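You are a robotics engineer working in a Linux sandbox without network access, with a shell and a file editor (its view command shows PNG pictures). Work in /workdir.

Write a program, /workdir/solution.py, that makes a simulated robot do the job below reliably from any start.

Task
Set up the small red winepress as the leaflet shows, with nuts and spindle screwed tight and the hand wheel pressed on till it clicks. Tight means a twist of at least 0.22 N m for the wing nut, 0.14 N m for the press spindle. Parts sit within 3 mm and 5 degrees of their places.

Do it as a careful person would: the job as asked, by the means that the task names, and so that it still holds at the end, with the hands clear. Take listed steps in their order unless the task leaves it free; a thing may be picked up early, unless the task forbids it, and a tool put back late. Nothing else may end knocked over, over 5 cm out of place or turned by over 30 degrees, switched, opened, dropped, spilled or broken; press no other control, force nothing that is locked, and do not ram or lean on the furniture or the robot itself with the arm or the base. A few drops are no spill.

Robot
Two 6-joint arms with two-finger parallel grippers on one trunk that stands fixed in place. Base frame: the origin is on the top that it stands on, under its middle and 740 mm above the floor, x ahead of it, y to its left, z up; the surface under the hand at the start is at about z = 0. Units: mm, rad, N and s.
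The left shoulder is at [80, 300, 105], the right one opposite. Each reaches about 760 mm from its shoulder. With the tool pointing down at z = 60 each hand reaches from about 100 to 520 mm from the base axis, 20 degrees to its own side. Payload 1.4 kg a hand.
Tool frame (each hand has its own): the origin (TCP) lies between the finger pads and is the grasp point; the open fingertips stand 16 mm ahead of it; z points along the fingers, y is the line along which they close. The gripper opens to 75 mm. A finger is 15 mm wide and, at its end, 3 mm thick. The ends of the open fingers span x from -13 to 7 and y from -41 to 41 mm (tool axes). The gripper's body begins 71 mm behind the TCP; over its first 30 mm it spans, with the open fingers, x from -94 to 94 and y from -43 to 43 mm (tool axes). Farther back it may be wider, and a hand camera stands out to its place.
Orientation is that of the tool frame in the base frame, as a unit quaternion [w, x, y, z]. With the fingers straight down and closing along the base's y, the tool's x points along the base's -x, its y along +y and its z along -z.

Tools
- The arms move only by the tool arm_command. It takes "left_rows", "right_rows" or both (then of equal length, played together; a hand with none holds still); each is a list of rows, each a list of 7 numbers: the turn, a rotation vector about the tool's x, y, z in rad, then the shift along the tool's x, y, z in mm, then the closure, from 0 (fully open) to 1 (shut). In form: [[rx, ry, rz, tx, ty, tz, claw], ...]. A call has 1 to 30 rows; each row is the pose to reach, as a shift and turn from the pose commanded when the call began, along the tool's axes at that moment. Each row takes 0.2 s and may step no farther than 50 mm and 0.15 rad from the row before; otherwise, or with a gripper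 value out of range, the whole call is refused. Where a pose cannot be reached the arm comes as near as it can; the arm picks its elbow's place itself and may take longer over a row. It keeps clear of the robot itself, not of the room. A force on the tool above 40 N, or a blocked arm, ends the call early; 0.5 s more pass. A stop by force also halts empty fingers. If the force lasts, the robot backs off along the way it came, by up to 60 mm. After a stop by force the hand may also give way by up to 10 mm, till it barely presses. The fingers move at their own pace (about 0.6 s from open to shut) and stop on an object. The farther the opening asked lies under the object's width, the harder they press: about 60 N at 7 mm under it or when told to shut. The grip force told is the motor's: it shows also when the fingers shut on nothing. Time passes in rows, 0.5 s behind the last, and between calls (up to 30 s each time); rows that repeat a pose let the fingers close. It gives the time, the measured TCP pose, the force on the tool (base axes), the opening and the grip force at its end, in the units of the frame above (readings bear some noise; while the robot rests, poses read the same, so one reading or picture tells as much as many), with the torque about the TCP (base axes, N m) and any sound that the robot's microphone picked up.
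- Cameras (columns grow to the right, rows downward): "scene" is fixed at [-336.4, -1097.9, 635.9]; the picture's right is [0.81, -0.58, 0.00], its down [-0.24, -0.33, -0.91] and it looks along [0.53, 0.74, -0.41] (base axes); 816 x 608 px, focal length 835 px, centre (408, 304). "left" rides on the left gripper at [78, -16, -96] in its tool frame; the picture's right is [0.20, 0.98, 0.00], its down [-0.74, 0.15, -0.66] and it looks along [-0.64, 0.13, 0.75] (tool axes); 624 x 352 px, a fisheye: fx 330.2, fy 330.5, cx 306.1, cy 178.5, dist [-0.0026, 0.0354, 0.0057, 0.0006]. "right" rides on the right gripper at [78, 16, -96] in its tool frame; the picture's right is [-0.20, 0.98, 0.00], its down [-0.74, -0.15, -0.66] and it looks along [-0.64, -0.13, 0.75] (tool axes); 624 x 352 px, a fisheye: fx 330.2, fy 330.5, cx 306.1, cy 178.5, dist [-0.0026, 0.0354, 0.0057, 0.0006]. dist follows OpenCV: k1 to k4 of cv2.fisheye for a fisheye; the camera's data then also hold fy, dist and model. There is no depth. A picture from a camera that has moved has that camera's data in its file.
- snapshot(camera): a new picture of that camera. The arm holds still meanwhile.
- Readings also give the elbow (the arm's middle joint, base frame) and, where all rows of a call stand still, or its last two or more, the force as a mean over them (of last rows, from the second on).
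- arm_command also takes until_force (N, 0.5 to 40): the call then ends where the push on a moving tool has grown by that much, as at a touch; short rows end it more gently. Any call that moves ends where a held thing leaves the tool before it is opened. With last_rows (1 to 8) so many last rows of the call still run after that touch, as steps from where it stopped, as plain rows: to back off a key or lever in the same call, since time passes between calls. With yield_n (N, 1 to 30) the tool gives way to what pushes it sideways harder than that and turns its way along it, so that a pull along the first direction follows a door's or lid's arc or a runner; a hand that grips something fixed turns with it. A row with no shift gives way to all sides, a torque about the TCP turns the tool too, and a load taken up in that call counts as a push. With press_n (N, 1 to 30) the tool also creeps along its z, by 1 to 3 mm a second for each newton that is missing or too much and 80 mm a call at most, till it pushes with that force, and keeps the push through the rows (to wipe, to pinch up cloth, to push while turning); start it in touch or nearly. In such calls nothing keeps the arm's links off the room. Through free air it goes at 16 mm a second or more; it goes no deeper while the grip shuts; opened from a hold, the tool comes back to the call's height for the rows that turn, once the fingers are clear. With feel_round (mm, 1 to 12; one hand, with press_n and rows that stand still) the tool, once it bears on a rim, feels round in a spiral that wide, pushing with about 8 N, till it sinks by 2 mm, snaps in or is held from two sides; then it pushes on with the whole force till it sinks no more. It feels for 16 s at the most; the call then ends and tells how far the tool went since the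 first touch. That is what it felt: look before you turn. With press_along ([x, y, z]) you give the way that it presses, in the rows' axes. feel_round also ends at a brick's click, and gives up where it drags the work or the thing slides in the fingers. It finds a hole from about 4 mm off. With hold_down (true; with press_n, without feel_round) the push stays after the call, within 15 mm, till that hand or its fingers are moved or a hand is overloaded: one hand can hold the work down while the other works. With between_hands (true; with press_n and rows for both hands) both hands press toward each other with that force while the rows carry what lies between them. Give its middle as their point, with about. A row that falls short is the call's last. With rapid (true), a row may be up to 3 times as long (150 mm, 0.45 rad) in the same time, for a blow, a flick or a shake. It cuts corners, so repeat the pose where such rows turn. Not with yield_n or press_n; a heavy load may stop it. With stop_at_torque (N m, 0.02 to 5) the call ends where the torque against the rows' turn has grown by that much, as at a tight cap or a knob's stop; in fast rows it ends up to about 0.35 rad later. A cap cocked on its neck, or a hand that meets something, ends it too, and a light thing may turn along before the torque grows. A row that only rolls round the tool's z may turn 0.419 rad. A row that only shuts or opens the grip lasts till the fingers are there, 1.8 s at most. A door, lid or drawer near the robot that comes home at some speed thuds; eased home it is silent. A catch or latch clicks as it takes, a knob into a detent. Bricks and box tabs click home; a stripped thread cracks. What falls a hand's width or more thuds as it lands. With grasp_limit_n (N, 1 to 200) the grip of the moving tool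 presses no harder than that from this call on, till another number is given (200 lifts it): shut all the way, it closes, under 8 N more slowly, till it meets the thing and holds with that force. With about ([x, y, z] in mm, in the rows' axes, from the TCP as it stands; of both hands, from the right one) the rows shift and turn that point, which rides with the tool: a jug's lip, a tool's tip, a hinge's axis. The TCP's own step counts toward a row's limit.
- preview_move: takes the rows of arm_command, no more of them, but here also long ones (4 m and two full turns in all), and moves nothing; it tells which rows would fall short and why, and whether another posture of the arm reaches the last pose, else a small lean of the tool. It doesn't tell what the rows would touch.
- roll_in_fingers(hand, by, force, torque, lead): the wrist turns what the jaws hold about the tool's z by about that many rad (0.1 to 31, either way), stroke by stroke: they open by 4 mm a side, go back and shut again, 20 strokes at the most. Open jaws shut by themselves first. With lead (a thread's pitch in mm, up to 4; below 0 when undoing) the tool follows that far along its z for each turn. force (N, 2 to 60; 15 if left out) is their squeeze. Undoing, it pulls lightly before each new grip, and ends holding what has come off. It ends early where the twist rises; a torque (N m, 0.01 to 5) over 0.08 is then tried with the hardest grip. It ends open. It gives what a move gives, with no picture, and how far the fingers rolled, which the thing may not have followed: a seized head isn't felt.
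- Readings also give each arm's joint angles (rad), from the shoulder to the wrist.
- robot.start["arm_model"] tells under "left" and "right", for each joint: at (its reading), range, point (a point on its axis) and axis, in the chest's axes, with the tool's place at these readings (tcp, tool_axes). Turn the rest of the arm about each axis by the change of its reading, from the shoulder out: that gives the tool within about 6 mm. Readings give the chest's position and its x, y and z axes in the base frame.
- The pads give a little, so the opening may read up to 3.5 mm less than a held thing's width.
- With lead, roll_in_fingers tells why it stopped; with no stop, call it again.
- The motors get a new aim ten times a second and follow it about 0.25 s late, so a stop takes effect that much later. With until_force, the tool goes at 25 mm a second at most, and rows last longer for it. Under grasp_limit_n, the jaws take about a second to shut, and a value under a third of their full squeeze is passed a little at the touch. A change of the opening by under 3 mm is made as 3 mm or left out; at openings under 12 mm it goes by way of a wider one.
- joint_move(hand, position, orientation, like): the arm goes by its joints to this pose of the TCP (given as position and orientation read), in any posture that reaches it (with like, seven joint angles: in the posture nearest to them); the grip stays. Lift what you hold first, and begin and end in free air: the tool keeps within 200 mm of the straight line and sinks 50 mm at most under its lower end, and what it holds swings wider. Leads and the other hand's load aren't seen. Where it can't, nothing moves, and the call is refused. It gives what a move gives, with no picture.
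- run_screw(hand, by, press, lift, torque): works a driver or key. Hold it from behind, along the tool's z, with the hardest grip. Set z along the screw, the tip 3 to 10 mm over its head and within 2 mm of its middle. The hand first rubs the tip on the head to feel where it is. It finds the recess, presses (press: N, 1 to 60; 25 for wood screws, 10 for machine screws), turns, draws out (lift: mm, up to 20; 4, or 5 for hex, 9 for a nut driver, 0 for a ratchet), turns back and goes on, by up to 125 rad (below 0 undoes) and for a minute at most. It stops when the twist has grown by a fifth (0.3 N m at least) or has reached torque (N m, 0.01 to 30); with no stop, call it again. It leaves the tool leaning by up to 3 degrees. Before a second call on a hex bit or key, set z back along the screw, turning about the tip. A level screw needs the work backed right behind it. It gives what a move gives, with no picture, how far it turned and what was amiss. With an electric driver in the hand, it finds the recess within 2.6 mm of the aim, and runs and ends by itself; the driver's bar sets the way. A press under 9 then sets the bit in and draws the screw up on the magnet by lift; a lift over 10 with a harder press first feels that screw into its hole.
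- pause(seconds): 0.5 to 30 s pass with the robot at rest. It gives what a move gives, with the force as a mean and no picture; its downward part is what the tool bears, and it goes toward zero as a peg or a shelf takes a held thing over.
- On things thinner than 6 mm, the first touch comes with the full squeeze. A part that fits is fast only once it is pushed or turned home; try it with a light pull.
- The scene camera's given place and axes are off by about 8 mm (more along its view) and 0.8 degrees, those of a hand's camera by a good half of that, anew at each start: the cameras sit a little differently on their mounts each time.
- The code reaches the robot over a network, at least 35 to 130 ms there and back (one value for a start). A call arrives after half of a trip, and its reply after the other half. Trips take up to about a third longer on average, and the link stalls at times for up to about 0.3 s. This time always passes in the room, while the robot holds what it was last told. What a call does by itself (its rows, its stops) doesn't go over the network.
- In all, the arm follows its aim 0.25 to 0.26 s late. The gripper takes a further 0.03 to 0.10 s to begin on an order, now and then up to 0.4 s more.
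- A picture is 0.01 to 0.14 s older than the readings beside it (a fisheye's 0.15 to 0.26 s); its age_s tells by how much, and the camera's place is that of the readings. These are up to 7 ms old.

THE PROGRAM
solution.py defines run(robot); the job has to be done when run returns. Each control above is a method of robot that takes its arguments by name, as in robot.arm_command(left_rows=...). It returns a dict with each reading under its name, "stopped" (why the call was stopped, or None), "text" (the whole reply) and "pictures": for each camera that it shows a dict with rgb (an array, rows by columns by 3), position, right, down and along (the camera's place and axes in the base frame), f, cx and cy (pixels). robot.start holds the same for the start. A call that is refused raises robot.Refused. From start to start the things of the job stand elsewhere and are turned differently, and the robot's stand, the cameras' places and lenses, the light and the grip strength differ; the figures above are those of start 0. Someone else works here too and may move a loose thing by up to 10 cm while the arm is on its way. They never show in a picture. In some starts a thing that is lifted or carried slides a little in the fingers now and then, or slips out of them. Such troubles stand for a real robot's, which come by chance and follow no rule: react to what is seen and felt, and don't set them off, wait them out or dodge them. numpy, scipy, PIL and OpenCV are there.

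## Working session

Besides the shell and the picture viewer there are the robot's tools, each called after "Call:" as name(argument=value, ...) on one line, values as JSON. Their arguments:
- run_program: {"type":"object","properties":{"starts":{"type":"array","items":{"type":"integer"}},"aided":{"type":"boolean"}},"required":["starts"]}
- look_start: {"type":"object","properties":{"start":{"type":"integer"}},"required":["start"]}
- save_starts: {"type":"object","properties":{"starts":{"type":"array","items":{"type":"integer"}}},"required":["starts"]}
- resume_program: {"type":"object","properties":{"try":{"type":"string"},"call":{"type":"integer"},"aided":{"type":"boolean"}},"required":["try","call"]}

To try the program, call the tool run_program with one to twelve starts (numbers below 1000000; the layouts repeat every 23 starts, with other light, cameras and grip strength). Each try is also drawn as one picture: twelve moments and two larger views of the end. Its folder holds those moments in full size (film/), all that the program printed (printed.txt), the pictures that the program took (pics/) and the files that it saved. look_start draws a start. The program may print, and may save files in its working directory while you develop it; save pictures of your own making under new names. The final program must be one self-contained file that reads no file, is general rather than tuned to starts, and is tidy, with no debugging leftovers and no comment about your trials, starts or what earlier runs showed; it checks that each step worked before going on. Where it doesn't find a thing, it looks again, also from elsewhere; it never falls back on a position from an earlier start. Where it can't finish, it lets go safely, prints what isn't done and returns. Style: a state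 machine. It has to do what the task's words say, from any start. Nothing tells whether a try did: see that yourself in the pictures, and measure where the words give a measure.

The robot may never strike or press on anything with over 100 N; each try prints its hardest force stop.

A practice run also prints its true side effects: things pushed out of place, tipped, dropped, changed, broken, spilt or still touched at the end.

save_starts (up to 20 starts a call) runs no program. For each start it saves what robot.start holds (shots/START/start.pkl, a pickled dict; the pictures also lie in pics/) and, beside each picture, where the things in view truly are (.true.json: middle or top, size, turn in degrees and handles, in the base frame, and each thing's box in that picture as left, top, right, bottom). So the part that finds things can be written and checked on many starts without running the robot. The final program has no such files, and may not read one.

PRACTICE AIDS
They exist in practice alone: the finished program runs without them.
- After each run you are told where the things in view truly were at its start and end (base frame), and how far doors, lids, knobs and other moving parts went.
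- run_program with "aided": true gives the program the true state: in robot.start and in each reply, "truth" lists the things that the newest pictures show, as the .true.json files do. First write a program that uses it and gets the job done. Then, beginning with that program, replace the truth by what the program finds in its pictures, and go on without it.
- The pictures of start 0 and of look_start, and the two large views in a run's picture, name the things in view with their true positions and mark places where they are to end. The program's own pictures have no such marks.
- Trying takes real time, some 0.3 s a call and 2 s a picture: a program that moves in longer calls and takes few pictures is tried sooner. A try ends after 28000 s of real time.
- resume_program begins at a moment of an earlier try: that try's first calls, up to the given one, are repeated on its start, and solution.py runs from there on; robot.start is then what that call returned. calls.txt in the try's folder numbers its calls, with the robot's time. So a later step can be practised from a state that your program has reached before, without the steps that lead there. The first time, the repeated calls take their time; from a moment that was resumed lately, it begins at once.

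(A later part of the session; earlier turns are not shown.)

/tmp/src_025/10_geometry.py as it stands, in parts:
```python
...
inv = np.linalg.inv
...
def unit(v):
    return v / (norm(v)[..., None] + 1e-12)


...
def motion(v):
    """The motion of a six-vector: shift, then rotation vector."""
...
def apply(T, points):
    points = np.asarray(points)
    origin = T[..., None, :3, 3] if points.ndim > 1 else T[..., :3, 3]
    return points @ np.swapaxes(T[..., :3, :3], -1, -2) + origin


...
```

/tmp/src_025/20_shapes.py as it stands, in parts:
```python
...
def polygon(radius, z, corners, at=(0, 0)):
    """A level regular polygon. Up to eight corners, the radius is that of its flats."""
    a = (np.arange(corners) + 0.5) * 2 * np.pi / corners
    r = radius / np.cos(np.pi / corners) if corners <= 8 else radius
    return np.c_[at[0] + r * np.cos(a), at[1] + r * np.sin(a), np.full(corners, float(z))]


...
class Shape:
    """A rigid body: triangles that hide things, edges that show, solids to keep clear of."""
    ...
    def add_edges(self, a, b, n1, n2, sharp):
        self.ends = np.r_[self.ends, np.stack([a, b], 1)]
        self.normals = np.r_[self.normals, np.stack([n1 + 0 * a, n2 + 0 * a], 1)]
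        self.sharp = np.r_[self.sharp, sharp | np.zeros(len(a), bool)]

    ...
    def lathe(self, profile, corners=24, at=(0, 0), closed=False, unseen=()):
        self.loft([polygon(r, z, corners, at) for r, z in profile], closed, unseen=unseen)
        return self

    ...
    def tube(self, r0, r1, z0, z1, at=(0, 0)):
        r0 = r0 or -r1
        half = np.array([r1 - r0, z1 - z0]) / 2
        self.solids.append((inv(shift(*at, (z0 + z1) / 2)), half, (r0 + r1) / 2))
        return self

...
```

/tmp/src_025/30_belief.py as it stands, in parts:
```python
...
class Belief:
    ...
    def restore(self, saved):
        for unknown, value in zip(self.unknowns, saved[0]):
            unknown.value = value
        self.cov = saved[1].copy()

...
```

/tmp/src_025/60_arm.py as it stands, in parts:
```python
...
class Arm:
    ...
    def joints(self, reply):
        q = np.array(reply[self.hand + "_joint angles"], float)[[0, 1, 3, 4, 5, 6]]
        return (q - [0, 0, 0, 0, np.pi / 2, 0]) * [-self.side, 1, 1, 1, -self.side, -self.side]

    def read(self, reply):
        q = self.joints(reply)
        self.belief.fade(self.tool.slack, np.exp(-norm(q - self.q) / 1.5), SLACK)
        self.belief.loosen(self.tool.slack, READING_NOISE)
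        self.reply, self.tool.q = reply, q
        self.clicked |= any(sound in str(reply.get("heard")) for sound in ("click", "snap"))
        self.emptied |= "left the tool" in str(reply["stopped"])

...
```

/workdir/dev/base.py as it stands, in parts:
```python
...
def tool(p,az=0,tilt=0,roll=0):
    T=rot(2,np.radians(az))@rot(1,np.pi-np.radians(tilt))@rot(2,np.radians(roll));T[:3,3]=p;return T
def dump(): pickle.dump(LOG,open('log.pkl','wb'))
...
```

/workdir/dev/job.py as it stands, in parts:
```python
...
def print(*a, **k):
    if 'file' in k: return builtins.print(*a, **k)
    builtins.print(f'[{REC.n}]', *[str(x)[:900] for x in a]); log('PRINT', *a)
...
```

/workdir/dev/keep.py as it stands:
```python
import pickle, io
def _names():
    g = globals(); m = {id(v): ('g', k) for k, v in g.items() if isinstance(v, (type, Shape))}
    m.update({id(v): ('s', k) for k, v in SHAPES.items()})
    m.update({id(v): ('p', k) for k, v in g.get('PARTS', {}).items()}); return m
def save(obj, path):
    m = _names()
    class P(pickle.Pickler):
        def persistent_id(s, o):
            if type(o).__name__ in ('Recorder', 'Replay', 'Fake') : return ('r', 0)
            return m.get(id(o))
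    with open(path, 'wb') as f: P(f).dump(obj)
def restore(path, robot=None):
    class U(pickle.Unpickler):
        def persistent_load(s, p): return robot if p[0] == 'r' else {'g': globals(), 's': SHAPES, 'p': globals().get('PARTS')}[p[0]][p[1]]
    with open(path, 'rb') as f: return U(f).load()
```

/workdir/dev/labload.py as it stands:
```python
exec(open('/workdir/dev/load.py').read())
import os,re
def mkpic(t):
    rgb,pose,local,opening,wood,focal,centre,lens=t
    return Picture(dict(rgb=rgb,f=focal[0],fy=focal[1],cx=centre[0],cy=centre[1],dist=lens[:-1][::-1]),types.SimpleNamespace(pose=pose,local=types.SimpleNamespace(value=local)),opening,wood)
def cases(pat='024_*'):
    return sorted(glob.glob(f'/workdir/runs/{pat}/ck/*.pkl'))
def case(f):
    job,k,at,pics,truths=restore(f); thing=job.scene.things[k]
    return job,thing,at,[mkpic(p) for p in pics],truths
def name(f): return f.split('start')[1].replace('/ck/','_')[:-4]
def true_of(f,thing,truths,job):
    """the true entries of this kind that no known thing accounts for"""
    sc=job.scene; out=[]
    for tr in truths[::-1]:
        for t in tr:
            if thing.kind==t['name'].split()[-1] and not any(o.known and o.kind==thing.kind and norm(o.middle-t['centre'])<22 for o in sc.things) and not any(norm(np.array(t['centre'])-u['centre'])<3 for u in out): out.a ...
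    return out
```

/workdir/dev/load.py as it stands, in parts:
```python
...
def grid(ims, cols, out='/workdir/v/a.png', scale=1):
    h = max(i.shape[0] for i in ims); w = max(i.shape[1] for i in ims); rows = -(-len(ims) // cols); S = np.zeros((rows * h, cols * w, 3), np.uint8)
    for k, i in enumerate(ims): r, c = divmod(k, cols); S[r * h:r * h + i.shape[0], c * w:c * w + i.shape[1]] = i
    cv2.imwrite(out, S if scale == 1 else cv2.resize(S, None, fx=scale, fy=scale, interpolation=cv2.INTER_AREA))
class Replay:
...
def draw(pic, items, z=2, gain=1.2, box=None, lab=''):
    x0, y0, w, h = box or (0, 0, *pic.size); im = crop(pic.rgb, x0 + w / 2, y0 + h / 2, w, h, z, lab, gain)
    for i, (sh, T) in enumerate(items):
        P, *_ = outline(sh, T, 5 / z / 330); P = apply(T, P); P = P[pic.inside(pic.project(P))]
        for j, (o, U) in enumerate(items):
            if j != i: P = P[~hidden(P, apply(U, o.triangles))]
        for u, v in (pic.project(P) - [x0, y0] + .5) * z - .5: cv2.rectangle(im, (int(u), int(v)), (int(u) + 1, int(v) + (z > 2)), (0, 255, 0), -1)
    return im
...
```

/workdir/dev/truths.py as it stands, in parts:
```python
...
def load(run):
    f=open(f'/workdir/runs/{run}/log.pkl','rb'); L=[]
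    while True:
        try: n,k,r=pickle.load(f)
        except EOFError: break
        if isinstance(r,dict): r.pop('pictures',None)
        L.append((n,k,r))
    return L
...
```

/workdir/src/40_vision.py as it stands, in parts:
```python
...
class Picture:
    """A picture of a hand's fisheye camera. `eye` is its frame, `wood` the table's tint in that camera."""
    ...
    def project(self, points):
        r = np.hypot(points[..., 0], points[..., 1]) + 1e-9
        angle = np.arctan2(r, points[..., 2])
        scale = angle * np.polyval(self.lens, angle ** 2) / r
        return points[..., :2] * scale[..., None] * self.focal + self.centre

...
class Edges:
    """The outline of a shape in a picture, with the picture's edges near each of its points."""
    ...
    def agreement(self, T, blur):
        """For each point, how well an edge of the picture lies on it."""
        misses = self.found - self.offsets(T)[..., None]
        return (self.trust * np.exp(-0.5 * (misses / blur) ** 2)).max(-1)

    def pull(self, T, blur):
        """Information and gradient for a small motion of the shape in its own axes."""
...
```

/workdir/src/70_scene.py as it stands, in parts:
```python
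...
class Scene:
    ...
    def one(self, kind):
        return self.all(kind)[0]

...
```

```bash
cd /workdir && ls runs/025_start108/ov | head -60 | tr '\n' ' '; ls runs/025_start108/ld | tr '\n' ' '; cat dev/ov.py; python3 dev/ov.py 025_start108 2 1 100 102 139 141
```

```text
0049.jpg 0070.jpg 0072.jpg 0077.jpg 0100.jpg 0102.jpg 0107.jpg 0110.jpg 0139.jpg 0141.jpg 0255.jpg 0257.jpg 0264.jpg 0266.jpg 0292.jpg 0294.jpg 0299.jpg 0301.jpg 0312.jpg 0314.jpg 0319.jpg 0344.jpg 0346.jpg 0351.jpg 0353.jpg 0355.jpg 0364.jpg 0368.jpg 0370.jpg 0375.jpg 0597.jpg 0599.jpg 0604.jpg 0627.jpg 0629.jpg 0638.jpg 0640.jpg 0642.jpg 0651.jpg 0658.jpg 0665.jpg 0675.jpg 0678.jpg 0680.jpg 0686.jpg 0688.jpg 0690.jpg 0696.jpg 0699.jpg 0701.jpg 0706.jpg 0791.jpg 0811.jpg 0813.jpg 0819.jpg 0821.jpg 0827.jpg 0831.jpg 0833.jpg 0842.jpg 0058.jpg 0058.pkl 0060.pkl 0067.jpg 0067.pkl 0089.jpg 0089.pkl 0097.jpg 0097.pkl 0126.jpg 0126.pkl 0135.jpg 0135.pkl 0152.jpg 0152.pkl 0160.jpg 0160.pkl 0168.jpg 0168.pkl 0225.pkl 0226.pkl 0233.pkl 0235.pkl 0236.pkl 0244.jpg 0244.pkl 0252.jpg 0252.pkl 0280.jpg 0280.pkl 0289.jpg 0289.pkl 0332.jpg 0332.pkl 0341.jpg 0341.pkl 0386.jpg 0386.pkl 0388.pkl 0389.pkl 0446.pkl 0447.pkl 0448.pkl 0449.pkl 0450.pkl 0457.jpg 0457.pkl 0459.pkl 0460.pkl 0517.pkl 0518.pkl 0519.pkl 0520.pkl 0521.pkl 0528.jpg 0528.pkl 0530.pkl 0531.pkl 0588.pkl 0589.pkl 0590.pkl 0591.pkl 0592.pkl 0615.jpg 0615.pkl 0623.jpg 0623.pkl 0718.jpg 0718.pkl 0720.pkl 0727.jpg 0727.pkl 0784.pkl 0785.pkl 0786.pkl 0787.pkl 0788.pkl 0800.jpg 0800.pkl 0808.jpg 0808.pkl 0868.jpg 0868.pkl 0870.pkl 0882.pkl 0939.pkl 0940.pkl 0941.pkl 0942.pkl 0950.jpg 0950.pkl 1008.pkl 1064.pkl 1065.pkl 1066.pkl 1067.pkl 1068.pkl 1092.pkl 1149.pkl 1150.pkl 1151.pkl 1152.pkl 1153.pkl 1173.pkl 1229.pkl 1237.jpg 1237.pkl 1246.jpg 1246.pkl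 1254.jpg 1254.pkl 1255.pkl 1270.jpg 1270.pkl 1271.pkl 1272.pkl 1329.pkl 1330.pkl 1331.pkl 1332.pkl 1333.pkl 1351.jpg 1351.pkl 1352.pkl 1353.pkl 1410.pkl 1418.pkl 1428.jpg 1428.pkl 1437.pkl 1439.pkl 1462.jpg 1462.pkl 1471.pkl 1473.pkl 1529.pkl 1530.pkl 1531.pkl 1532.pkl 1533.pkl 1571.jpg 1571.pkl 1580.jpg 1580.pkl 1614.jpg 1614.pkl 1615.pkl 1671.pkl 1672.pkl 1673.pkl 1674.pkl 1675.pkl import sys,glob,cv2,numpy as np
# ov.py run cols scale [x0,y0,w,h] names...
run,cols,scale,*names=sys.argv[1:];box=None
if names and ',' in names[0]: box=list(map(int,names.pop(0).split(',')))
fs=[f'/workdir/runs/{run}/ov/{int(n):04d}.jpg' if '/' not in n else f'/workdir/runs/{n.split("/")[0]}/ov/{int(n.split("/")[1]):04d}.jpg' for n in names] or sorted(glob.glob(f'/workdir/runs/{run}/ov/*.jpg'))
ims=[]
for f in fs:
    im=cv2.imread(f)
    if box: im=im[box[1]:box[1]+box[3],box[0]:box[0]+box[2]].copy();cv2.putText(im,f[-8:-4],(5,22),0,.7,(0,255,255),2)
    ims.append(cv2.resize(im,None,fx=float(scale),fy=float(scale),interpolation=cv2.INTER_AREA))
cols=int(cols);ims+=[ims[0]*0]*(-len(ims)%cols)
cv2.imwrite('/workdir/v/a.png',np.vstack([np.hstack(ims[i:i+cols]) for i in range(0,len(ims),cols)]))
```

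View /workdir/v/a.png

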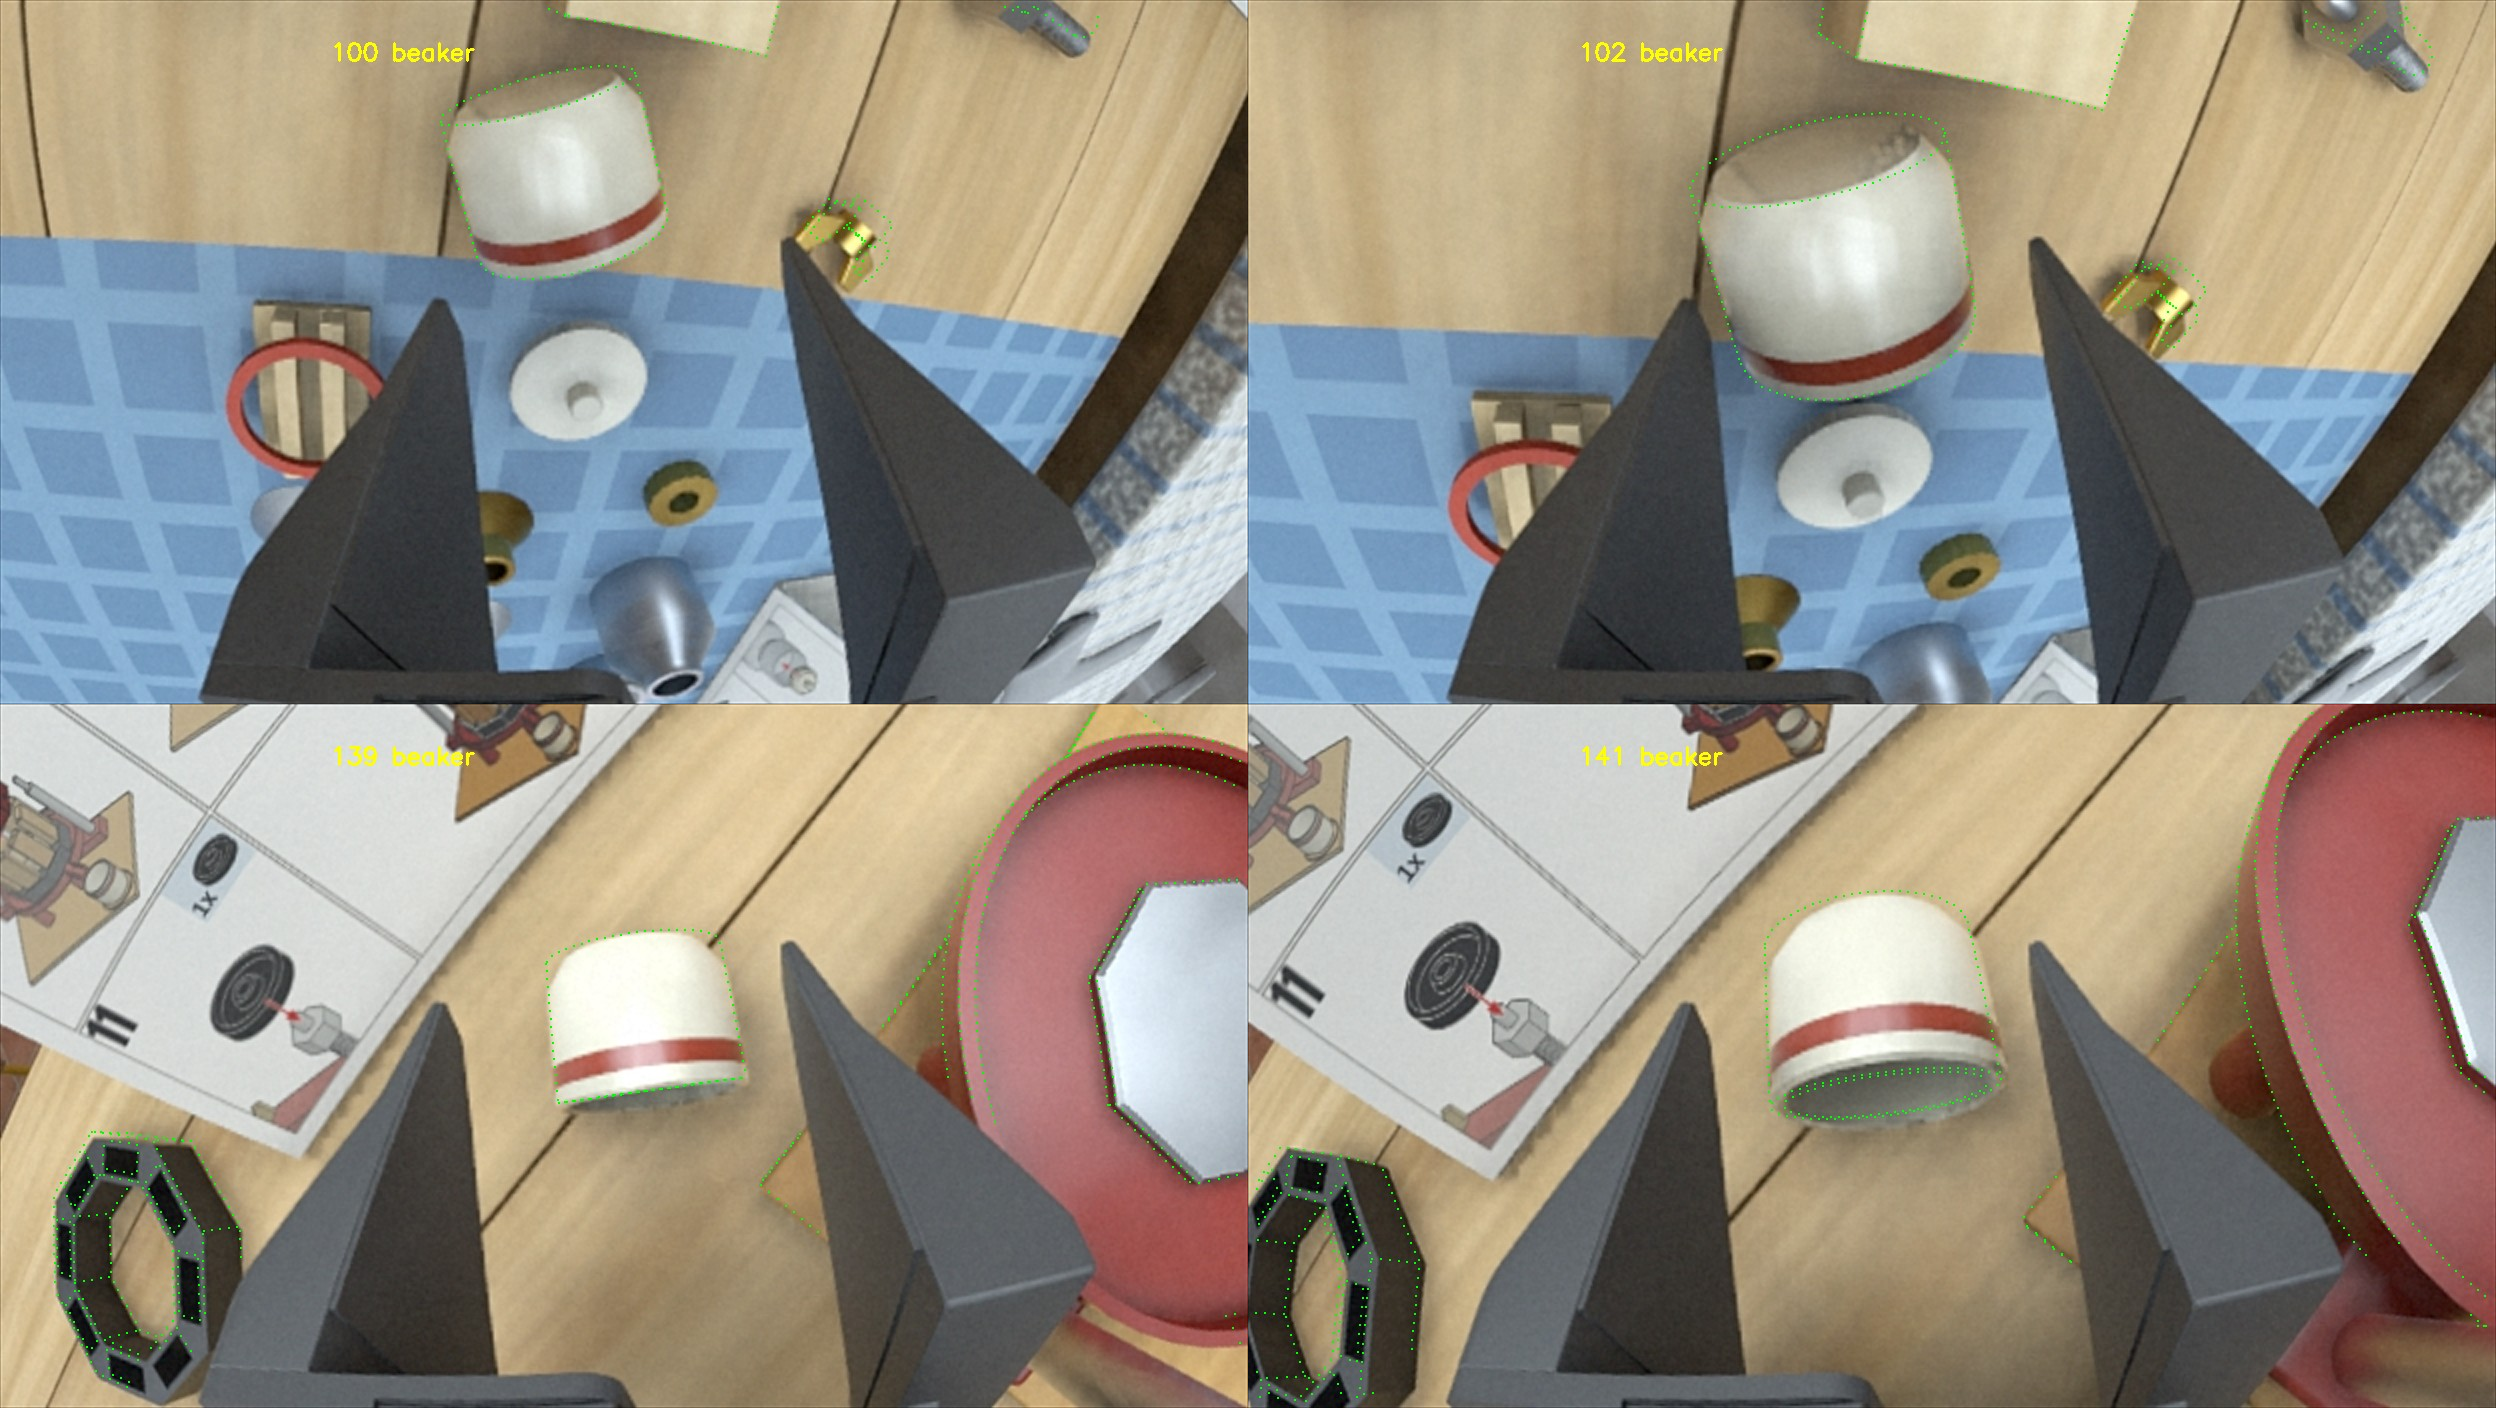

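```bash
cd /workdir && cat dev/load.py dev/rp.py dev/dbg.py dev/rec.py; ls runs/025_start108 runs/025_start108/pics | head -30
```

```text
import glob, pickle, sys, time
for _f in sorted(glob.glob('/workdir/src/*.py')): exec(compile(open(_f).read(), _f, 'exec'))
np.set_printoptions(precision=2, suppress=True, linewidth=200)
def readlog(run):
    run = '/workdir/runs/' + run
    with open(run + '/log.pkl', 'rb') as f:
        while True:
            try: n, k, r = pickle.load(f)
            except Exception: return
            if isinstance(r, dict):
                for p in (r.get('pictures') or {}).values(): p['rgb'] = cv2.imdecode(p['rgb'], 1)
            yield n, k, r
def crop(im, cx, cy, w, h, z, lab='', gain=1.0):
    M = np.float32([[z, 0, -(cx - w / 2) * z + (z - 1) / 2], [0, z, -(cy - h / 2) * z + (z - 1) / 2]])
    o = cv2.warpAffine(im, M, (int(w * z), int(h * z)), flags=cv2.INTER_CUBIC)
    if gain != 1: o = (255 * (o / 255.) ** (1 / gain)).astype(np.uint8)
    o = np.ascontiguousarray(o[..., ::-1]); cv2.putText(o, str(lab), (3, 16), 0, .55, (0, 255, 255), 2); return o
def grid(ims, cols, out='/workdir/v/a.png', scale=1):
    h = max(i.shape[0] for i in ims); w = max(i.shape[1] for i in ims); rows = -(-len(ims) // cols); S = np.zeros((rows * h, cols * w, 3), np.uint8)
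    for k, i in enumerate(ims): r, c = divmod(k, cols); S[r * h:r * h + i.shape[0], c * w:c * w + i.shape[1]] = i
    cv2.imwrite(out, S if scale == 1 else cv2.resize(S, None, fx=scale, fy=scale, interpolation=cv2.INTER_AREA))
class Replay:
    class Refused(Exception): pass
    class End(BaseException): pass
    def __init__(s, run, stop=1e9):
        s.it = readlog(run); s.start = next(s.it)[2]; s.truth = {}; s.n = 0; s.stop = stop; s.note(s.start)
    def note(s, r):
        for t in r.get('truth') or []: s.truth[(t['name'].split()[-1], *t['centre'][:2])] = t
    def __getattr__(s, name):
        if name.startswith('__'): raise AttributeError(name)
        def call(**k):
            s.n += 1
            n, k0, r = next(s.it, (None,) * 3)
            if n != name or s.n > s.stop: raise s.End(f'call {s.n}: {name} vs {n}')
            if isinstance(r, str): raise s.Refused(r)
            s.note(r); return r
        return call
def draw(pic, items, z=2, gain=1.2, box=None, lab=''):
    x0, y0, w, h = box or (0, 0, *pic.size); im = crop(pic.rgb, x0 + w / 2, y0 + h / 2, w, h, z, lab, gain)
    for i, (sh, T) in enumerate(items):
        P, *_ = outline(sh, T, 5 / z / 330); P = apply(T, P); P = P[pic.inside(pic.project(P))]
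        for j, (o, U) in enumerate(items):
            if j != i: P = P[~hidden(P, apply(U, o.triangles))]
        for u, v in (pic.project(P) - [x0, y0] + .5) * z - .5: cv2.rectangle(im, (int(u), int(v)), (int(u) + 1, int(v) + (z > 2)), (0, 255, 0), -1)
    return im
def items(sc, pic):
    into = inv(pic.eye.pose); M = inv(pic.eye.local.value)
    return [(t.shape, into @ t.pose) for t in sc.things if t.known] + [(FINGERS[s], M @ shift(y=s * pic.opening / 2)) for s in (1, -1)]
exec(open('/workdir/dev/keep.py').read())

if hasattr(Scene,'leads'): Thing.ruled_out=[]; Arm.emptied=False; Picture.screens=[]; Picture.unblotted=1
# generic replay: exec'd by a script that defines patches in PATCH(); args SRC RUN ck stop
import sys,os
src=sys.argv[1]
exec(open('/workdir/dev/load.py').read().replace('/workdir/src/',src+'/'))
run,n,stop=sys.argv[2],int(sys.argv[3]),int(sys.argv[4])
R=Replay(run,stop)
for _ in range(n): next(R.it);R.n+=1
job,state,_,_=restore(f'/workdir/runs/{run}/ck/{n:04d}.pkl',R)
for a in job.scene.arms: a.robot=R
sc=job.scene
def go():
    global state
    try:
        while state is not State.DONE: state=job.step(state)
    except Replay.End as e: print('end',e)
# dev helpers: overlays of every examined picture, checkpoints
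def _crop(im, cx, cy, w, h, z, lab='', gain=1.0):
    M = np.float32([[z, 0, -(cx - w / 2) * z + (z - 1) / 2], [0, z, -(cy - h / 2) * z + (z - 1) / 2]])
    o = cv2.warpAffine(im, M, (int(w * z), int(h * z)), flags=cv2.INTER_CUBIC)
    return np.ascontiguousarray((255 * (o / 255.) ** (1 / gain)).astype(np.uint8)[..., ::-1])
LOGF = None
def log(*a):
    global LOGF
    LOGF = LOGF or open('dev.txt', 'w')
    print(f'[{REC.n}]', *a, file=LOGF, flush=True)
def fmt(T):
    v = six_vector(T) if np.ndim(T) == 2 else T
    return '(' + ' '.join(f'{x:.1f}' for x in v[:3]) + ' | ' + ' '.join(f'{x/DEG:.1f}' for x in v[3:]) + ')'
_snap = Arm.snapshot
def _snapshot(s, eye=None):
    global LAST
    LAST = _snap(s, eye); return LAST
Arm.snapshot = _snapshot
def overlay(sc, pic, name):
    im = _crop(pic.rgb, 312, 176, 624, 352, 2, gain=1.25)
    for sg in sc.sightings([pic], sc.parts(), 2):
        if sg.edges.count:
            for u, v in (sg.edges.uv + .5) * 2 - .5: cv2.rectangle(im, (int(u), int(v)), (int(u) + 1, int(v) + 1), (0, 255, 0), -1)
    cv2.putText(im, f'{REC.n} {name}', (330, 60), 0, .8, (0, 255, 255), 2); os.makedirs('ov', exist_ok=True)
    cv2.imwrite(f'ov/{REC.n:04d}.jpg', im, [cv2.IMWRITE_JPEG_QUALITY, 90])
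_exam = Scene.examine
def _examine(s, arm, thing, *a, **k):
    l0, t0 = thing.local.value, arm.pose; r = _exam(s, arm, thing, *a, **k)
    log(f' examine {thing.kind} sup {r:.2f} moved', fmt(inv(l0) @ thing.local.value), 'tool', fmt(inv(t0) @ arm.pose)); overlay(s, LAST, thing.kind); return r
Scene.examine = _examine
def truth(kind, near):
    for r in reversed(REC.truths):
        L = [t for t in r if kind in t['name'].split()[-1]]
        if L:
            t = min(L, key=lambda t: norm(np.array(t['centre']) - near)); return t['centre'], t['yaw'], t['tilt']
START = int(os.getcwd().split('start')[-1].split('_')[0])
import pickle, time, os, sys
np.set_printoptions(precision=2, suppress=True, linewidth=200)
class Recorder:
    def __init__(s, robot):
        s.r = robot; s.start = robot.start; s.Refused = robot.Refused; s.n = 0; s.truths = []; globals()['REC'] = s; s.f = open('log.pkl', 'wb'); s.put('start', {}, robot.start); s.wait = 0
    def put(s, name, k, r):
        if isinstance(r, dict) and r.get('pictures'):
            r = {**r, 'pictures': {c: {**p, 'rgb': cv2.imencode('.png', p['rgb'], [cv2.IMWRITE_PNG_COMPRESSION, 1])[1]} for c, p in r['pictures'].items()}}
        pickle.dump((name, k, r), s.f); s.f.flush()
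    def __getattr__(s, name):
        def call(**k):
            s.n += 1; t = time.time()
            try: r = getattr(s.r, name)(**k)
            except s.Refused as e:
                s.put(name, k, str(e)); print('REFUSED', name, e); raise
            s.wait += time.time() - t
            s.put(name, k, r)
            if r.get('truth'): s.truths = s.truths[-5:] + [r['truth']]
            if r.get('stopped'): print('STOPPED', s.n, name, r['stopped'])
            return r
        return call
runs/025_start108:
calls.txt
cfg.json
ck
dev.txt
film
film.png
ld
log.pkl
ov
pics
printed.txt
solution.py

runs/025_start108/pics:
000_left.json
000_left.png
000_right.json
000_right.png
000_scene.json
000_scene.png
009_left.json
009_left.png
012_left.json
012_left.png
014_left.json
014_left.png
017_left.json
017_left.png
019_left.json
```

```bash
cd /workdir && export OMP_NUM_THREADS=1 OPENBLAS_NUM_THREADS=1 && cat > dev/bk1.py <<'EOF'
exec(open('/workdir/dev/sw0.py').read().split("if __name__")[0])
import scipy.optimize
def mk(p):
    rf,zk,rk,rt,H,b1,b2,ri=p
    s=Shape().lathe([(rf,0),(rk,zk),(rt,H),(ri,H),(22,4)],32,unseen=(4,))
    for z in (b1,b2):
        ring=polygon(rk+(rt-rk)*(z-zk)/(H-zk),z,32); n=unit((ring+np.roll(ring,-1,0))*[1,1,0]); s.add_edges(ring,np.roll(ring,-1,0),n,n,True)
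    return s.tube(0,26.5,0,40)
p0=np.array([22,7,26,27.1,40,30,36,24.5])
# close-ups
def closeups(run,ck,calls):
    R=Replay(run); job=restore(f'/workdir/runs/{run}/ck/{ck:04d}.pkl',R)[0]; out=[]
    for i,(n,k,r) in enumerate(R.it,1):
        if i in calls:
            arm=next(a for a in job.scene.arms if a.hand==k['camera']); arm.reply=r if arm.hand+'_opening' in r else last; arm.tool.q=arm.joints(last)
            pic=Picture(r['pictures'][arm.hand],types.SimpleNamespace(pose=arm.eye.pose,local=arm.eye.local),last[arm.hand+'_opening'],arm.wood)
            out.append((pic,inv(pic.eye.pose)@job.scene.one('beaker').pose))
        if isinstance(r,dict) and 'right_joint angles' in r: last=r
        if i>max(calls): break
    return out
def fit1(pic,sh,T,sched=((16,7),(12,5),(8,2.5),(4,1.3),(3,0.8))):
    for reach,blur in sched:
        e=Edges(pic,sh,T,[pic.gripper],reach)
        for _ in range(4):
            H,g=e.pull(T,blur); T=T@motion(np.linalg.solve(H+np.diag([.02,.02,.02,30,30,300]),g))
    return T
if __name__=='__main__':
    C=closeups('025_start108',97,[100,102])+closeups('025_start108',135,[139,141])
    for run in ['025_start105','025_start106','025_start109','025_start111']:
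        ck=int(sorted(os.listdir(f'/workdir/runs/{run}/ck'))[0][:4]); ov=sorted(int(f[:4]) for f in os.listdir(f'/workdir/runs/{run}/ov'))
        C+=closeups(run,ck,[c for c in ov if c>ck][:2])
    sh=mk(p0); ims=[]
    C=[(pic,fit1(pic,sh,T)) for pic,T in C]
    pickle.dump([(p.rgb,p.eye.pose,p.eye.local.value,p.opening,p.wood,p.focal,p.centre,p.lens,T) for p,T in C],open('/tmp/bk.pkl','wb'))
    for pic,T in C:
        u,v=pic.project(apply(T,sh.middle)); ims.append(draw(pic,[(sh,T)],2,1.0,(int(u)-100,int(v)-100,200,200)))
    grid(ims,4)
EOF
timeout 500 python3 dev/bk1.py
```

```text
(no output)
```

View /workdir/v/a.png

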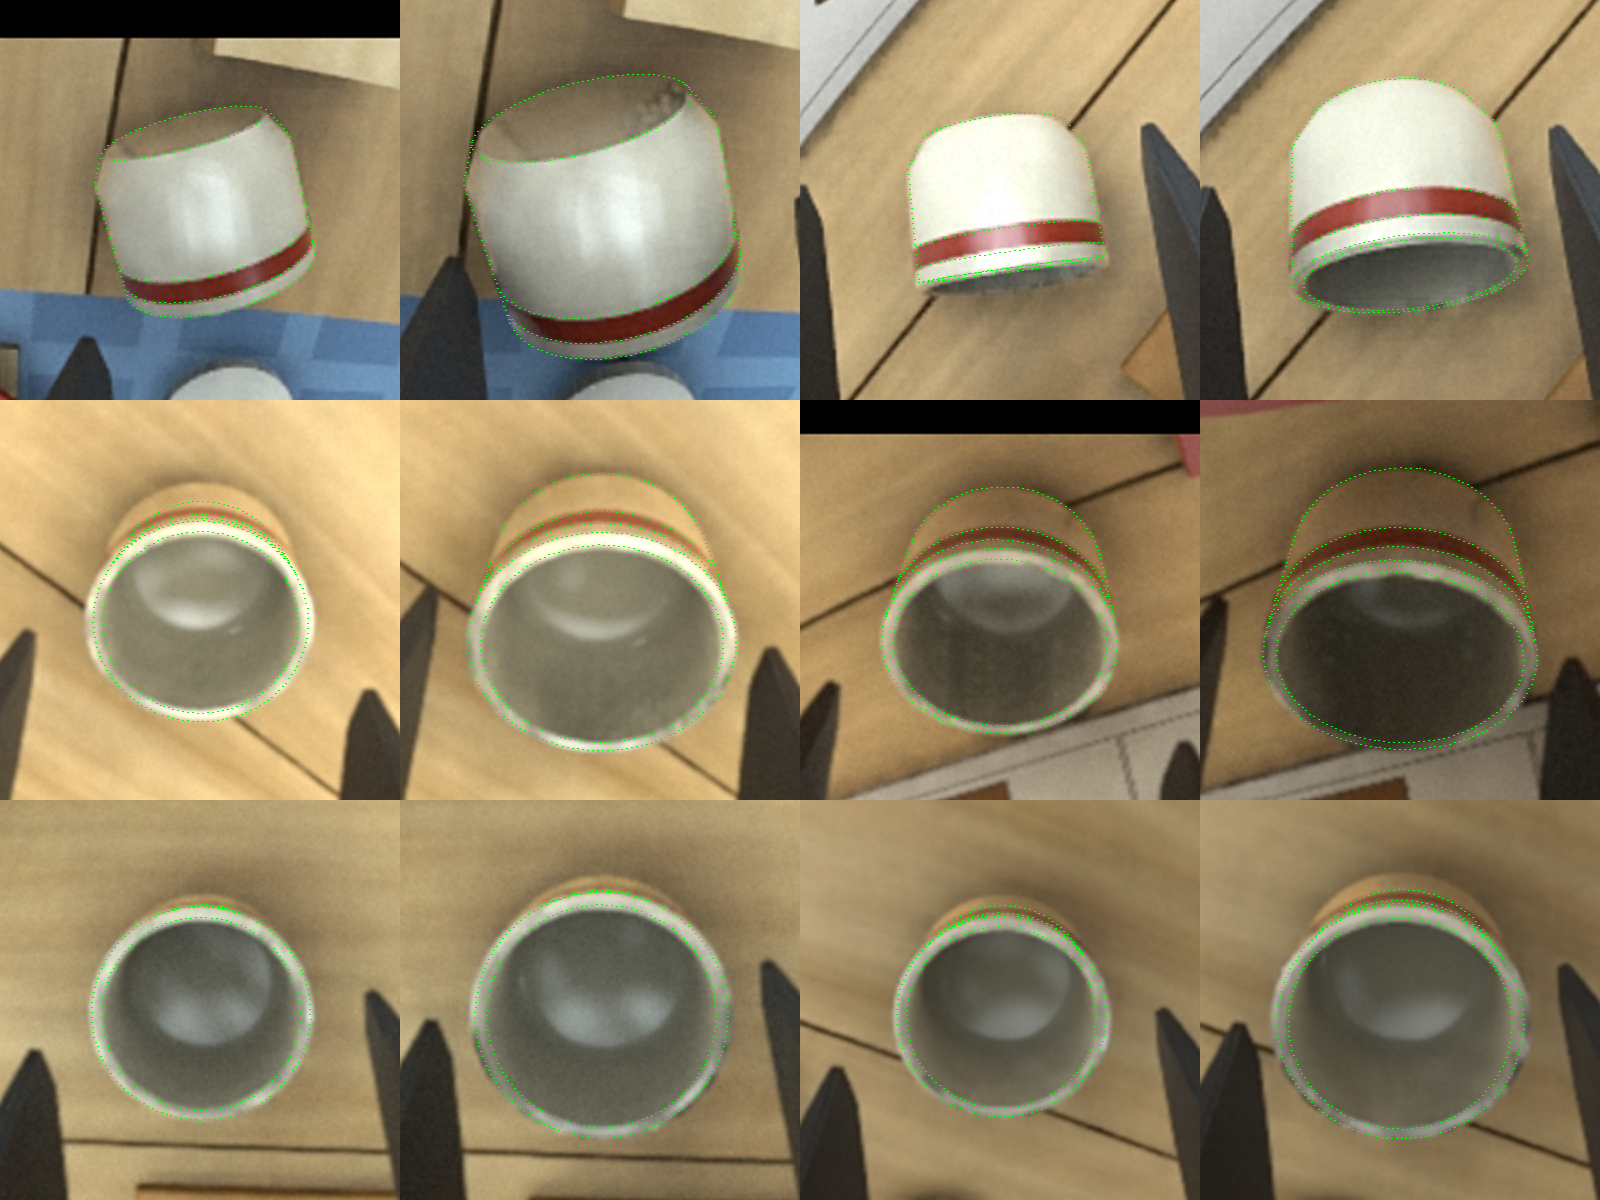

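```bash
cd /workdir && export OMP_NUM_THREADS=1 OPENBLAS_NUM_THREADS=1 && cat > dev/bk2.py <<'EOF'
exec(open('/workdir/dev/bk1.py').read().split("if __name__=='__main__':\n    C=")[0])
C=[(mkpic(t[:-1]),t[-1]) for t in pickle.load(open('/tmp/bk.pkl','rb'))]
C=[C[i] for i in (0,1,2,3,5,6,7)]
def score(p,keep=False):
    sh=mk(p); tot=[]
    for i,(pic,T) in enumerate(C):
        T=fit1(pic,sh,T,((4,1.3),(3,0.8))); e=Edges(pic,sh,T,[pic.gripper],3); tot.append(e.agreement(T,0.8).mean())
        if keep: C[i]=(pic,T)
    return np.mean(tot),np.array(tot)
p=p0.copy(); best=score(p,True)[0]; print(best)
for step in (0.8,0.5,0.3,0.2):
  for rep in range(2):
    for k in (0,1,2,4,5,6,7):
        for d in (step,-step):
            while True:
                q=p.copy(); q[k]+=d; s=score(q)[0]
                if s>best+1e-4: p,best=q,s; score(p,True)
                else: break
  print(step,p,best,score(p)[1],flush=True)
sh=mk(p); ims=[]
for pic,T in C:
    u,v=pic.project(apply(T,sh.middle)); ims.append(draw(pic,[(sh,T)],2.5,1.0,(int(u)-80,int(v)-80,160,160)))
grid(ims,4)
EOF
timeout 550 python3 dev/bk2.py; python3 - <<'EOF'
import json,glob
for t in json.load(open(sorted(glob.glob('/workdir/shots/0/pics/*scene*.true.json'))[0])) :
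    print(t) if isinstance(t,dict) and 'beaker' in str(t) else None
EOF
```

```text
0.5846990292704352
0.8 [21.2  7.8 26.  27.1 40.  30.  36.  23.7] 0.678731766593123 [0.82 0.73 0.48 0.66 0.7  0.74 0.63]
0.5 [20.7  8.3 26.  27.1 40.  30.  35.5 23.7] 0.6905729612274284 [0.81 0.72 0.55 0.67 0.7  0.75 0.64]
0.3 [20.7  8.3 26.  27.1 40.  30.  35.8 23.7] 0.7002792265087849 [0.85 0.76 0.53 0.67 0.7  0.75 0.64]
0.2 [20.7  8.3 26.  27.1 40.  30.  35.8 23.7] 0.7002792265087849 [0.85 0.76 0.53 0.67 0.7  0.75 0.64]
```

```bash
cd /workdir && for r in 112 114; do grep -v "examine\|guided\|lined" runs/025_start$r/dev.txt | awk '/ADVANCE|GAVE/{print; exit} {print}' | cut -c1-170 | sed 's/seat (.*)//; s/ real.*//' | head -48; done
```

```text
[0] SURVEY None t 0
[46] CHOOSE None t 95
[46]  plan beaker right cost 1.9 w 53 pitch -15 spot False  pinch z 28 to tilt False
[46] FETCH beaker t 95
[56]   took True right open 52.9 w 53 pitch -15 grip 19.1
[56] INSERT beaker t 139
[57] PRINT INSERT: dropped on purpose
[57] RECOVER beaker t 143
[59]   let go
[60] SEARCH beaker t 147
[62]  leads beaker pics 0 cpu 1 true [([264.0, -299.0, 25.0], 88)] | 
[62] VERIFY beaker t 150
[62] SWEEP beaker t 150
[119]  leads beaker pics 18 cpu 39 true [([264.0, -299.0, 25.0], 88)] | flat q0.54 [ 240. -566.   20.] t0 | free q0.64 [ 243. -301.   26.] t82 | flat q0.34 [ 707. -459.  
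[119] VERIFY beaker t 263
[120]  leads beaker pics 0 cpu 0 true [([264.0, -299.0, 25.0], 88)] | 
[120] VERIFY beaker t 294
[121]  leads beaker pics 0 cpu 0 true [([264.0, -299.0, 25.0], 88)] | 
[121] VERIFY beaker t 296
[129]  leads beaker pics 3 cpu 2 true [([264.0, -299.0, 25.0], 88)] | 
[129] VERIFY beaker t 314
[131]  leads beaker pics 0 cpu 0 true [([264.0, -299.0, 25.0], 88)] | 
[131] VERIFY beaker t 322
[131] NOT_FOUND beaker t 322
[131] CHOOSE beaker t 322
[131] SEARCH beaker t 322
[132]  leads beaker pics 0 cpu 1 true [([264.0, -299.0, 25.0], 88)] | 
[132] VERIFY beaker t 324
[132] SWEEP beaker t 324
[188]  leads beaker pics 18 cpu 41 true [([264.0, -299.0, 25.0], 88)] | flat q0.60 [ 238. -566.   20.] t180 | free q0.65 [ 243. -301.   26.] t83 | free q0.50 [ 648. -339.
[188] VERIFY beaker t 432
[189]  leads beaker pics 0 cpu 1 true [([264.0, -299.0, 25.0], 88)] | 
[189] VERIFY beaker t 463
[190]  leads beaker pics 0 cpu 1 true [([264.0, -299.0, 25.0], 88)] | 
[190] VERIFY beaker t 465
[197]  leads beaker pics 3 cpu 3 true [([264.0, -299.0, 25.0], 88)] | free q0.31 [ 636. -334.   19.] t95 | free q0.29 [ 652. -361.   23.] t70
[197] VERIFY beaker t 478
[199]  leads beaker pics 0 cpu 1 true [([264.0, -299.0, 25.0], 88)] | 
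[199] VERIFY beaker t 486
[199] NOT_FOUND beaker t 486
[199] CHOOSE beaker t 486
[199] SEARCH beaker t 486
[200]  leads beaker pics 0 cpu 1 true [([264.0, -299.0, 25.0], 88)] | 
[200] VERIFY beaker t 489
[200] SWEEP beaker t 489
[256]  leads beaker pics 18 cpu 36 true [([264.0, -299.0, 25.0], 88)] | flat q0.36 [ 260. -316.   26.] t88 | flat q0.55 [ 240. -566.   20.] t0 | flat q0.29 [ 706. -425.  
[256] VERIFY beaker t 596
[257]  leads beaker pics 0 cpu 0 true [([264.0, -299.0, 25.0], 88)] | 
[0] SURVEY None t 0
[46] CHOOSE None t 96
[46]  plan beaker right cost 1.0 w 53 pitch 15 spot False  pinch z 28 to tilt False
[46] FETCH beaker t 96
[56]   took True right open 53.0 w 53 pitch 15 grip 18.3
[56] INSERT beaker t 140
[57] PRINT INSERT: dropped on purpose
[57] RECOVER beaker t 144
[59]   let go
[60] SEARCH beaker t 149
[69]  leads beaker pics 3 cpu 3 true [([331.0, -443.0, 25.0], 88)] | flat q0.34 [ 330. -440.   26.] t88 | flat q0.28 [ 288. -495.   26.] t88
[69] VERIFY beaker t 171
[78]  leads beaker pics 3 cpu 2 true [([331.0, -443.0, 25.0], 88)] | flat q0.59 [ 332. -445.   26.] t88
[78]  accepted beaker [ 331.86 -444.89   26.26] z axis [ 0.38 -0.92  0.03]
[78] CHOOSE beaker t 192
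[78] DRAG beaker t 192
[87] SEARCH beaker t 228
[96]  leads beaker pics 3 cpu 3 true [([362.0, -468.0, 25.0], 88)] | flat q0.59 [ 362. -471.   26.] t88 | flat q0.28 [ 315. -562.   20.] t0
[96] VERIFY beaker t 246
[104]  leads beaker pics 3 cpu 2 true [([362.0, -468.0, 25.0], 88)] | flat q0.60 [ 363. -471.   26.] t88
[104]  accepted beaker [ 362.89 -470.54   26.26] z axis [ 0.69 -0.72  0.03]
[104] CHOOSE beaker t 265
[104]  plan beaker right cost 0.9 w 53 pitch 95 spot True  pinch z 28 to tilt 88
[104] FETCH beaker t 265
[114]   took True right open 50.8 w 53 pitch 95 grip 19.3
[114] SET_DOWN beaker t 300
[120]   let go
[121] SEARCH beaker t 317
[129]  leads beaker pics 3 cpu 3 true [([223.0, -349.0, 25.0], 88)] | flat q0.44 [ 234. -427.   26.] t88 | free q0.64 [ 223. -349.   23.] t89 | flat q0.33 [ 234. -282.   
[129] VERIFY beaker t 327
[131]  leads beaker pics 0 cpu 0 true [([223.0, -349.0, 25.0], 88)] | 
[131] VERIFY beaker t 333
[132]  leads beaker pics 0 cpu 1 true [([223.0, -349.0, 25.0], 88)] | 
[132] VERIFY beaker t 335
[132] SWEEP beaker t 335
[189]  leads beaker pics 18 cpu 39 true [([223.0, -349.0, 25.0], 88)] | flat q0.60 [ 307. -565.   20.] t180 | free q0.53 [ 204. -303.   31.] t78 | flat q0.57 [ 223. -350.
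[189] VERIFY beaker t 446
[197]  leads beaker pics 3 cpu 2 true [([223.0, -349.0, 25.0], 88)] | free q0.58 [ 307. -569.   28.] t161
[197]  accepted beaker [ 306.57 -568.8    27.97] z axis [ 0.19 -0.26 -0.95]
[197] CHOOSE beaker t 493
[197] DRAG beaker t 493
[206] SEARCH beaker t 544
[214]  leads beaker pics 3 cpu 2 true [([223.0, -349.0, 25.0], 88)] | free q0.47 [ 378. -571.   31.] t139 | flat q0.33 [ 212. -347.   26.] t88
[214] VERIFY beaker t 564
[222]  leads beaker pics 3 cpu 3 true [([223.0, -349.0, 25.0], 88)] | free q0.55 [ 376. -578.   36.] t125
[222]  accepted beaker [ 376.17 -578.15   36.31] z axis [ 0.4   0.71 -0.58]
[222] CHOOSE beaker t 582
[222]  plan beaker right cost 0.6 w 53 pitch -95 spot True  pinch z 28 to tilt 88
```

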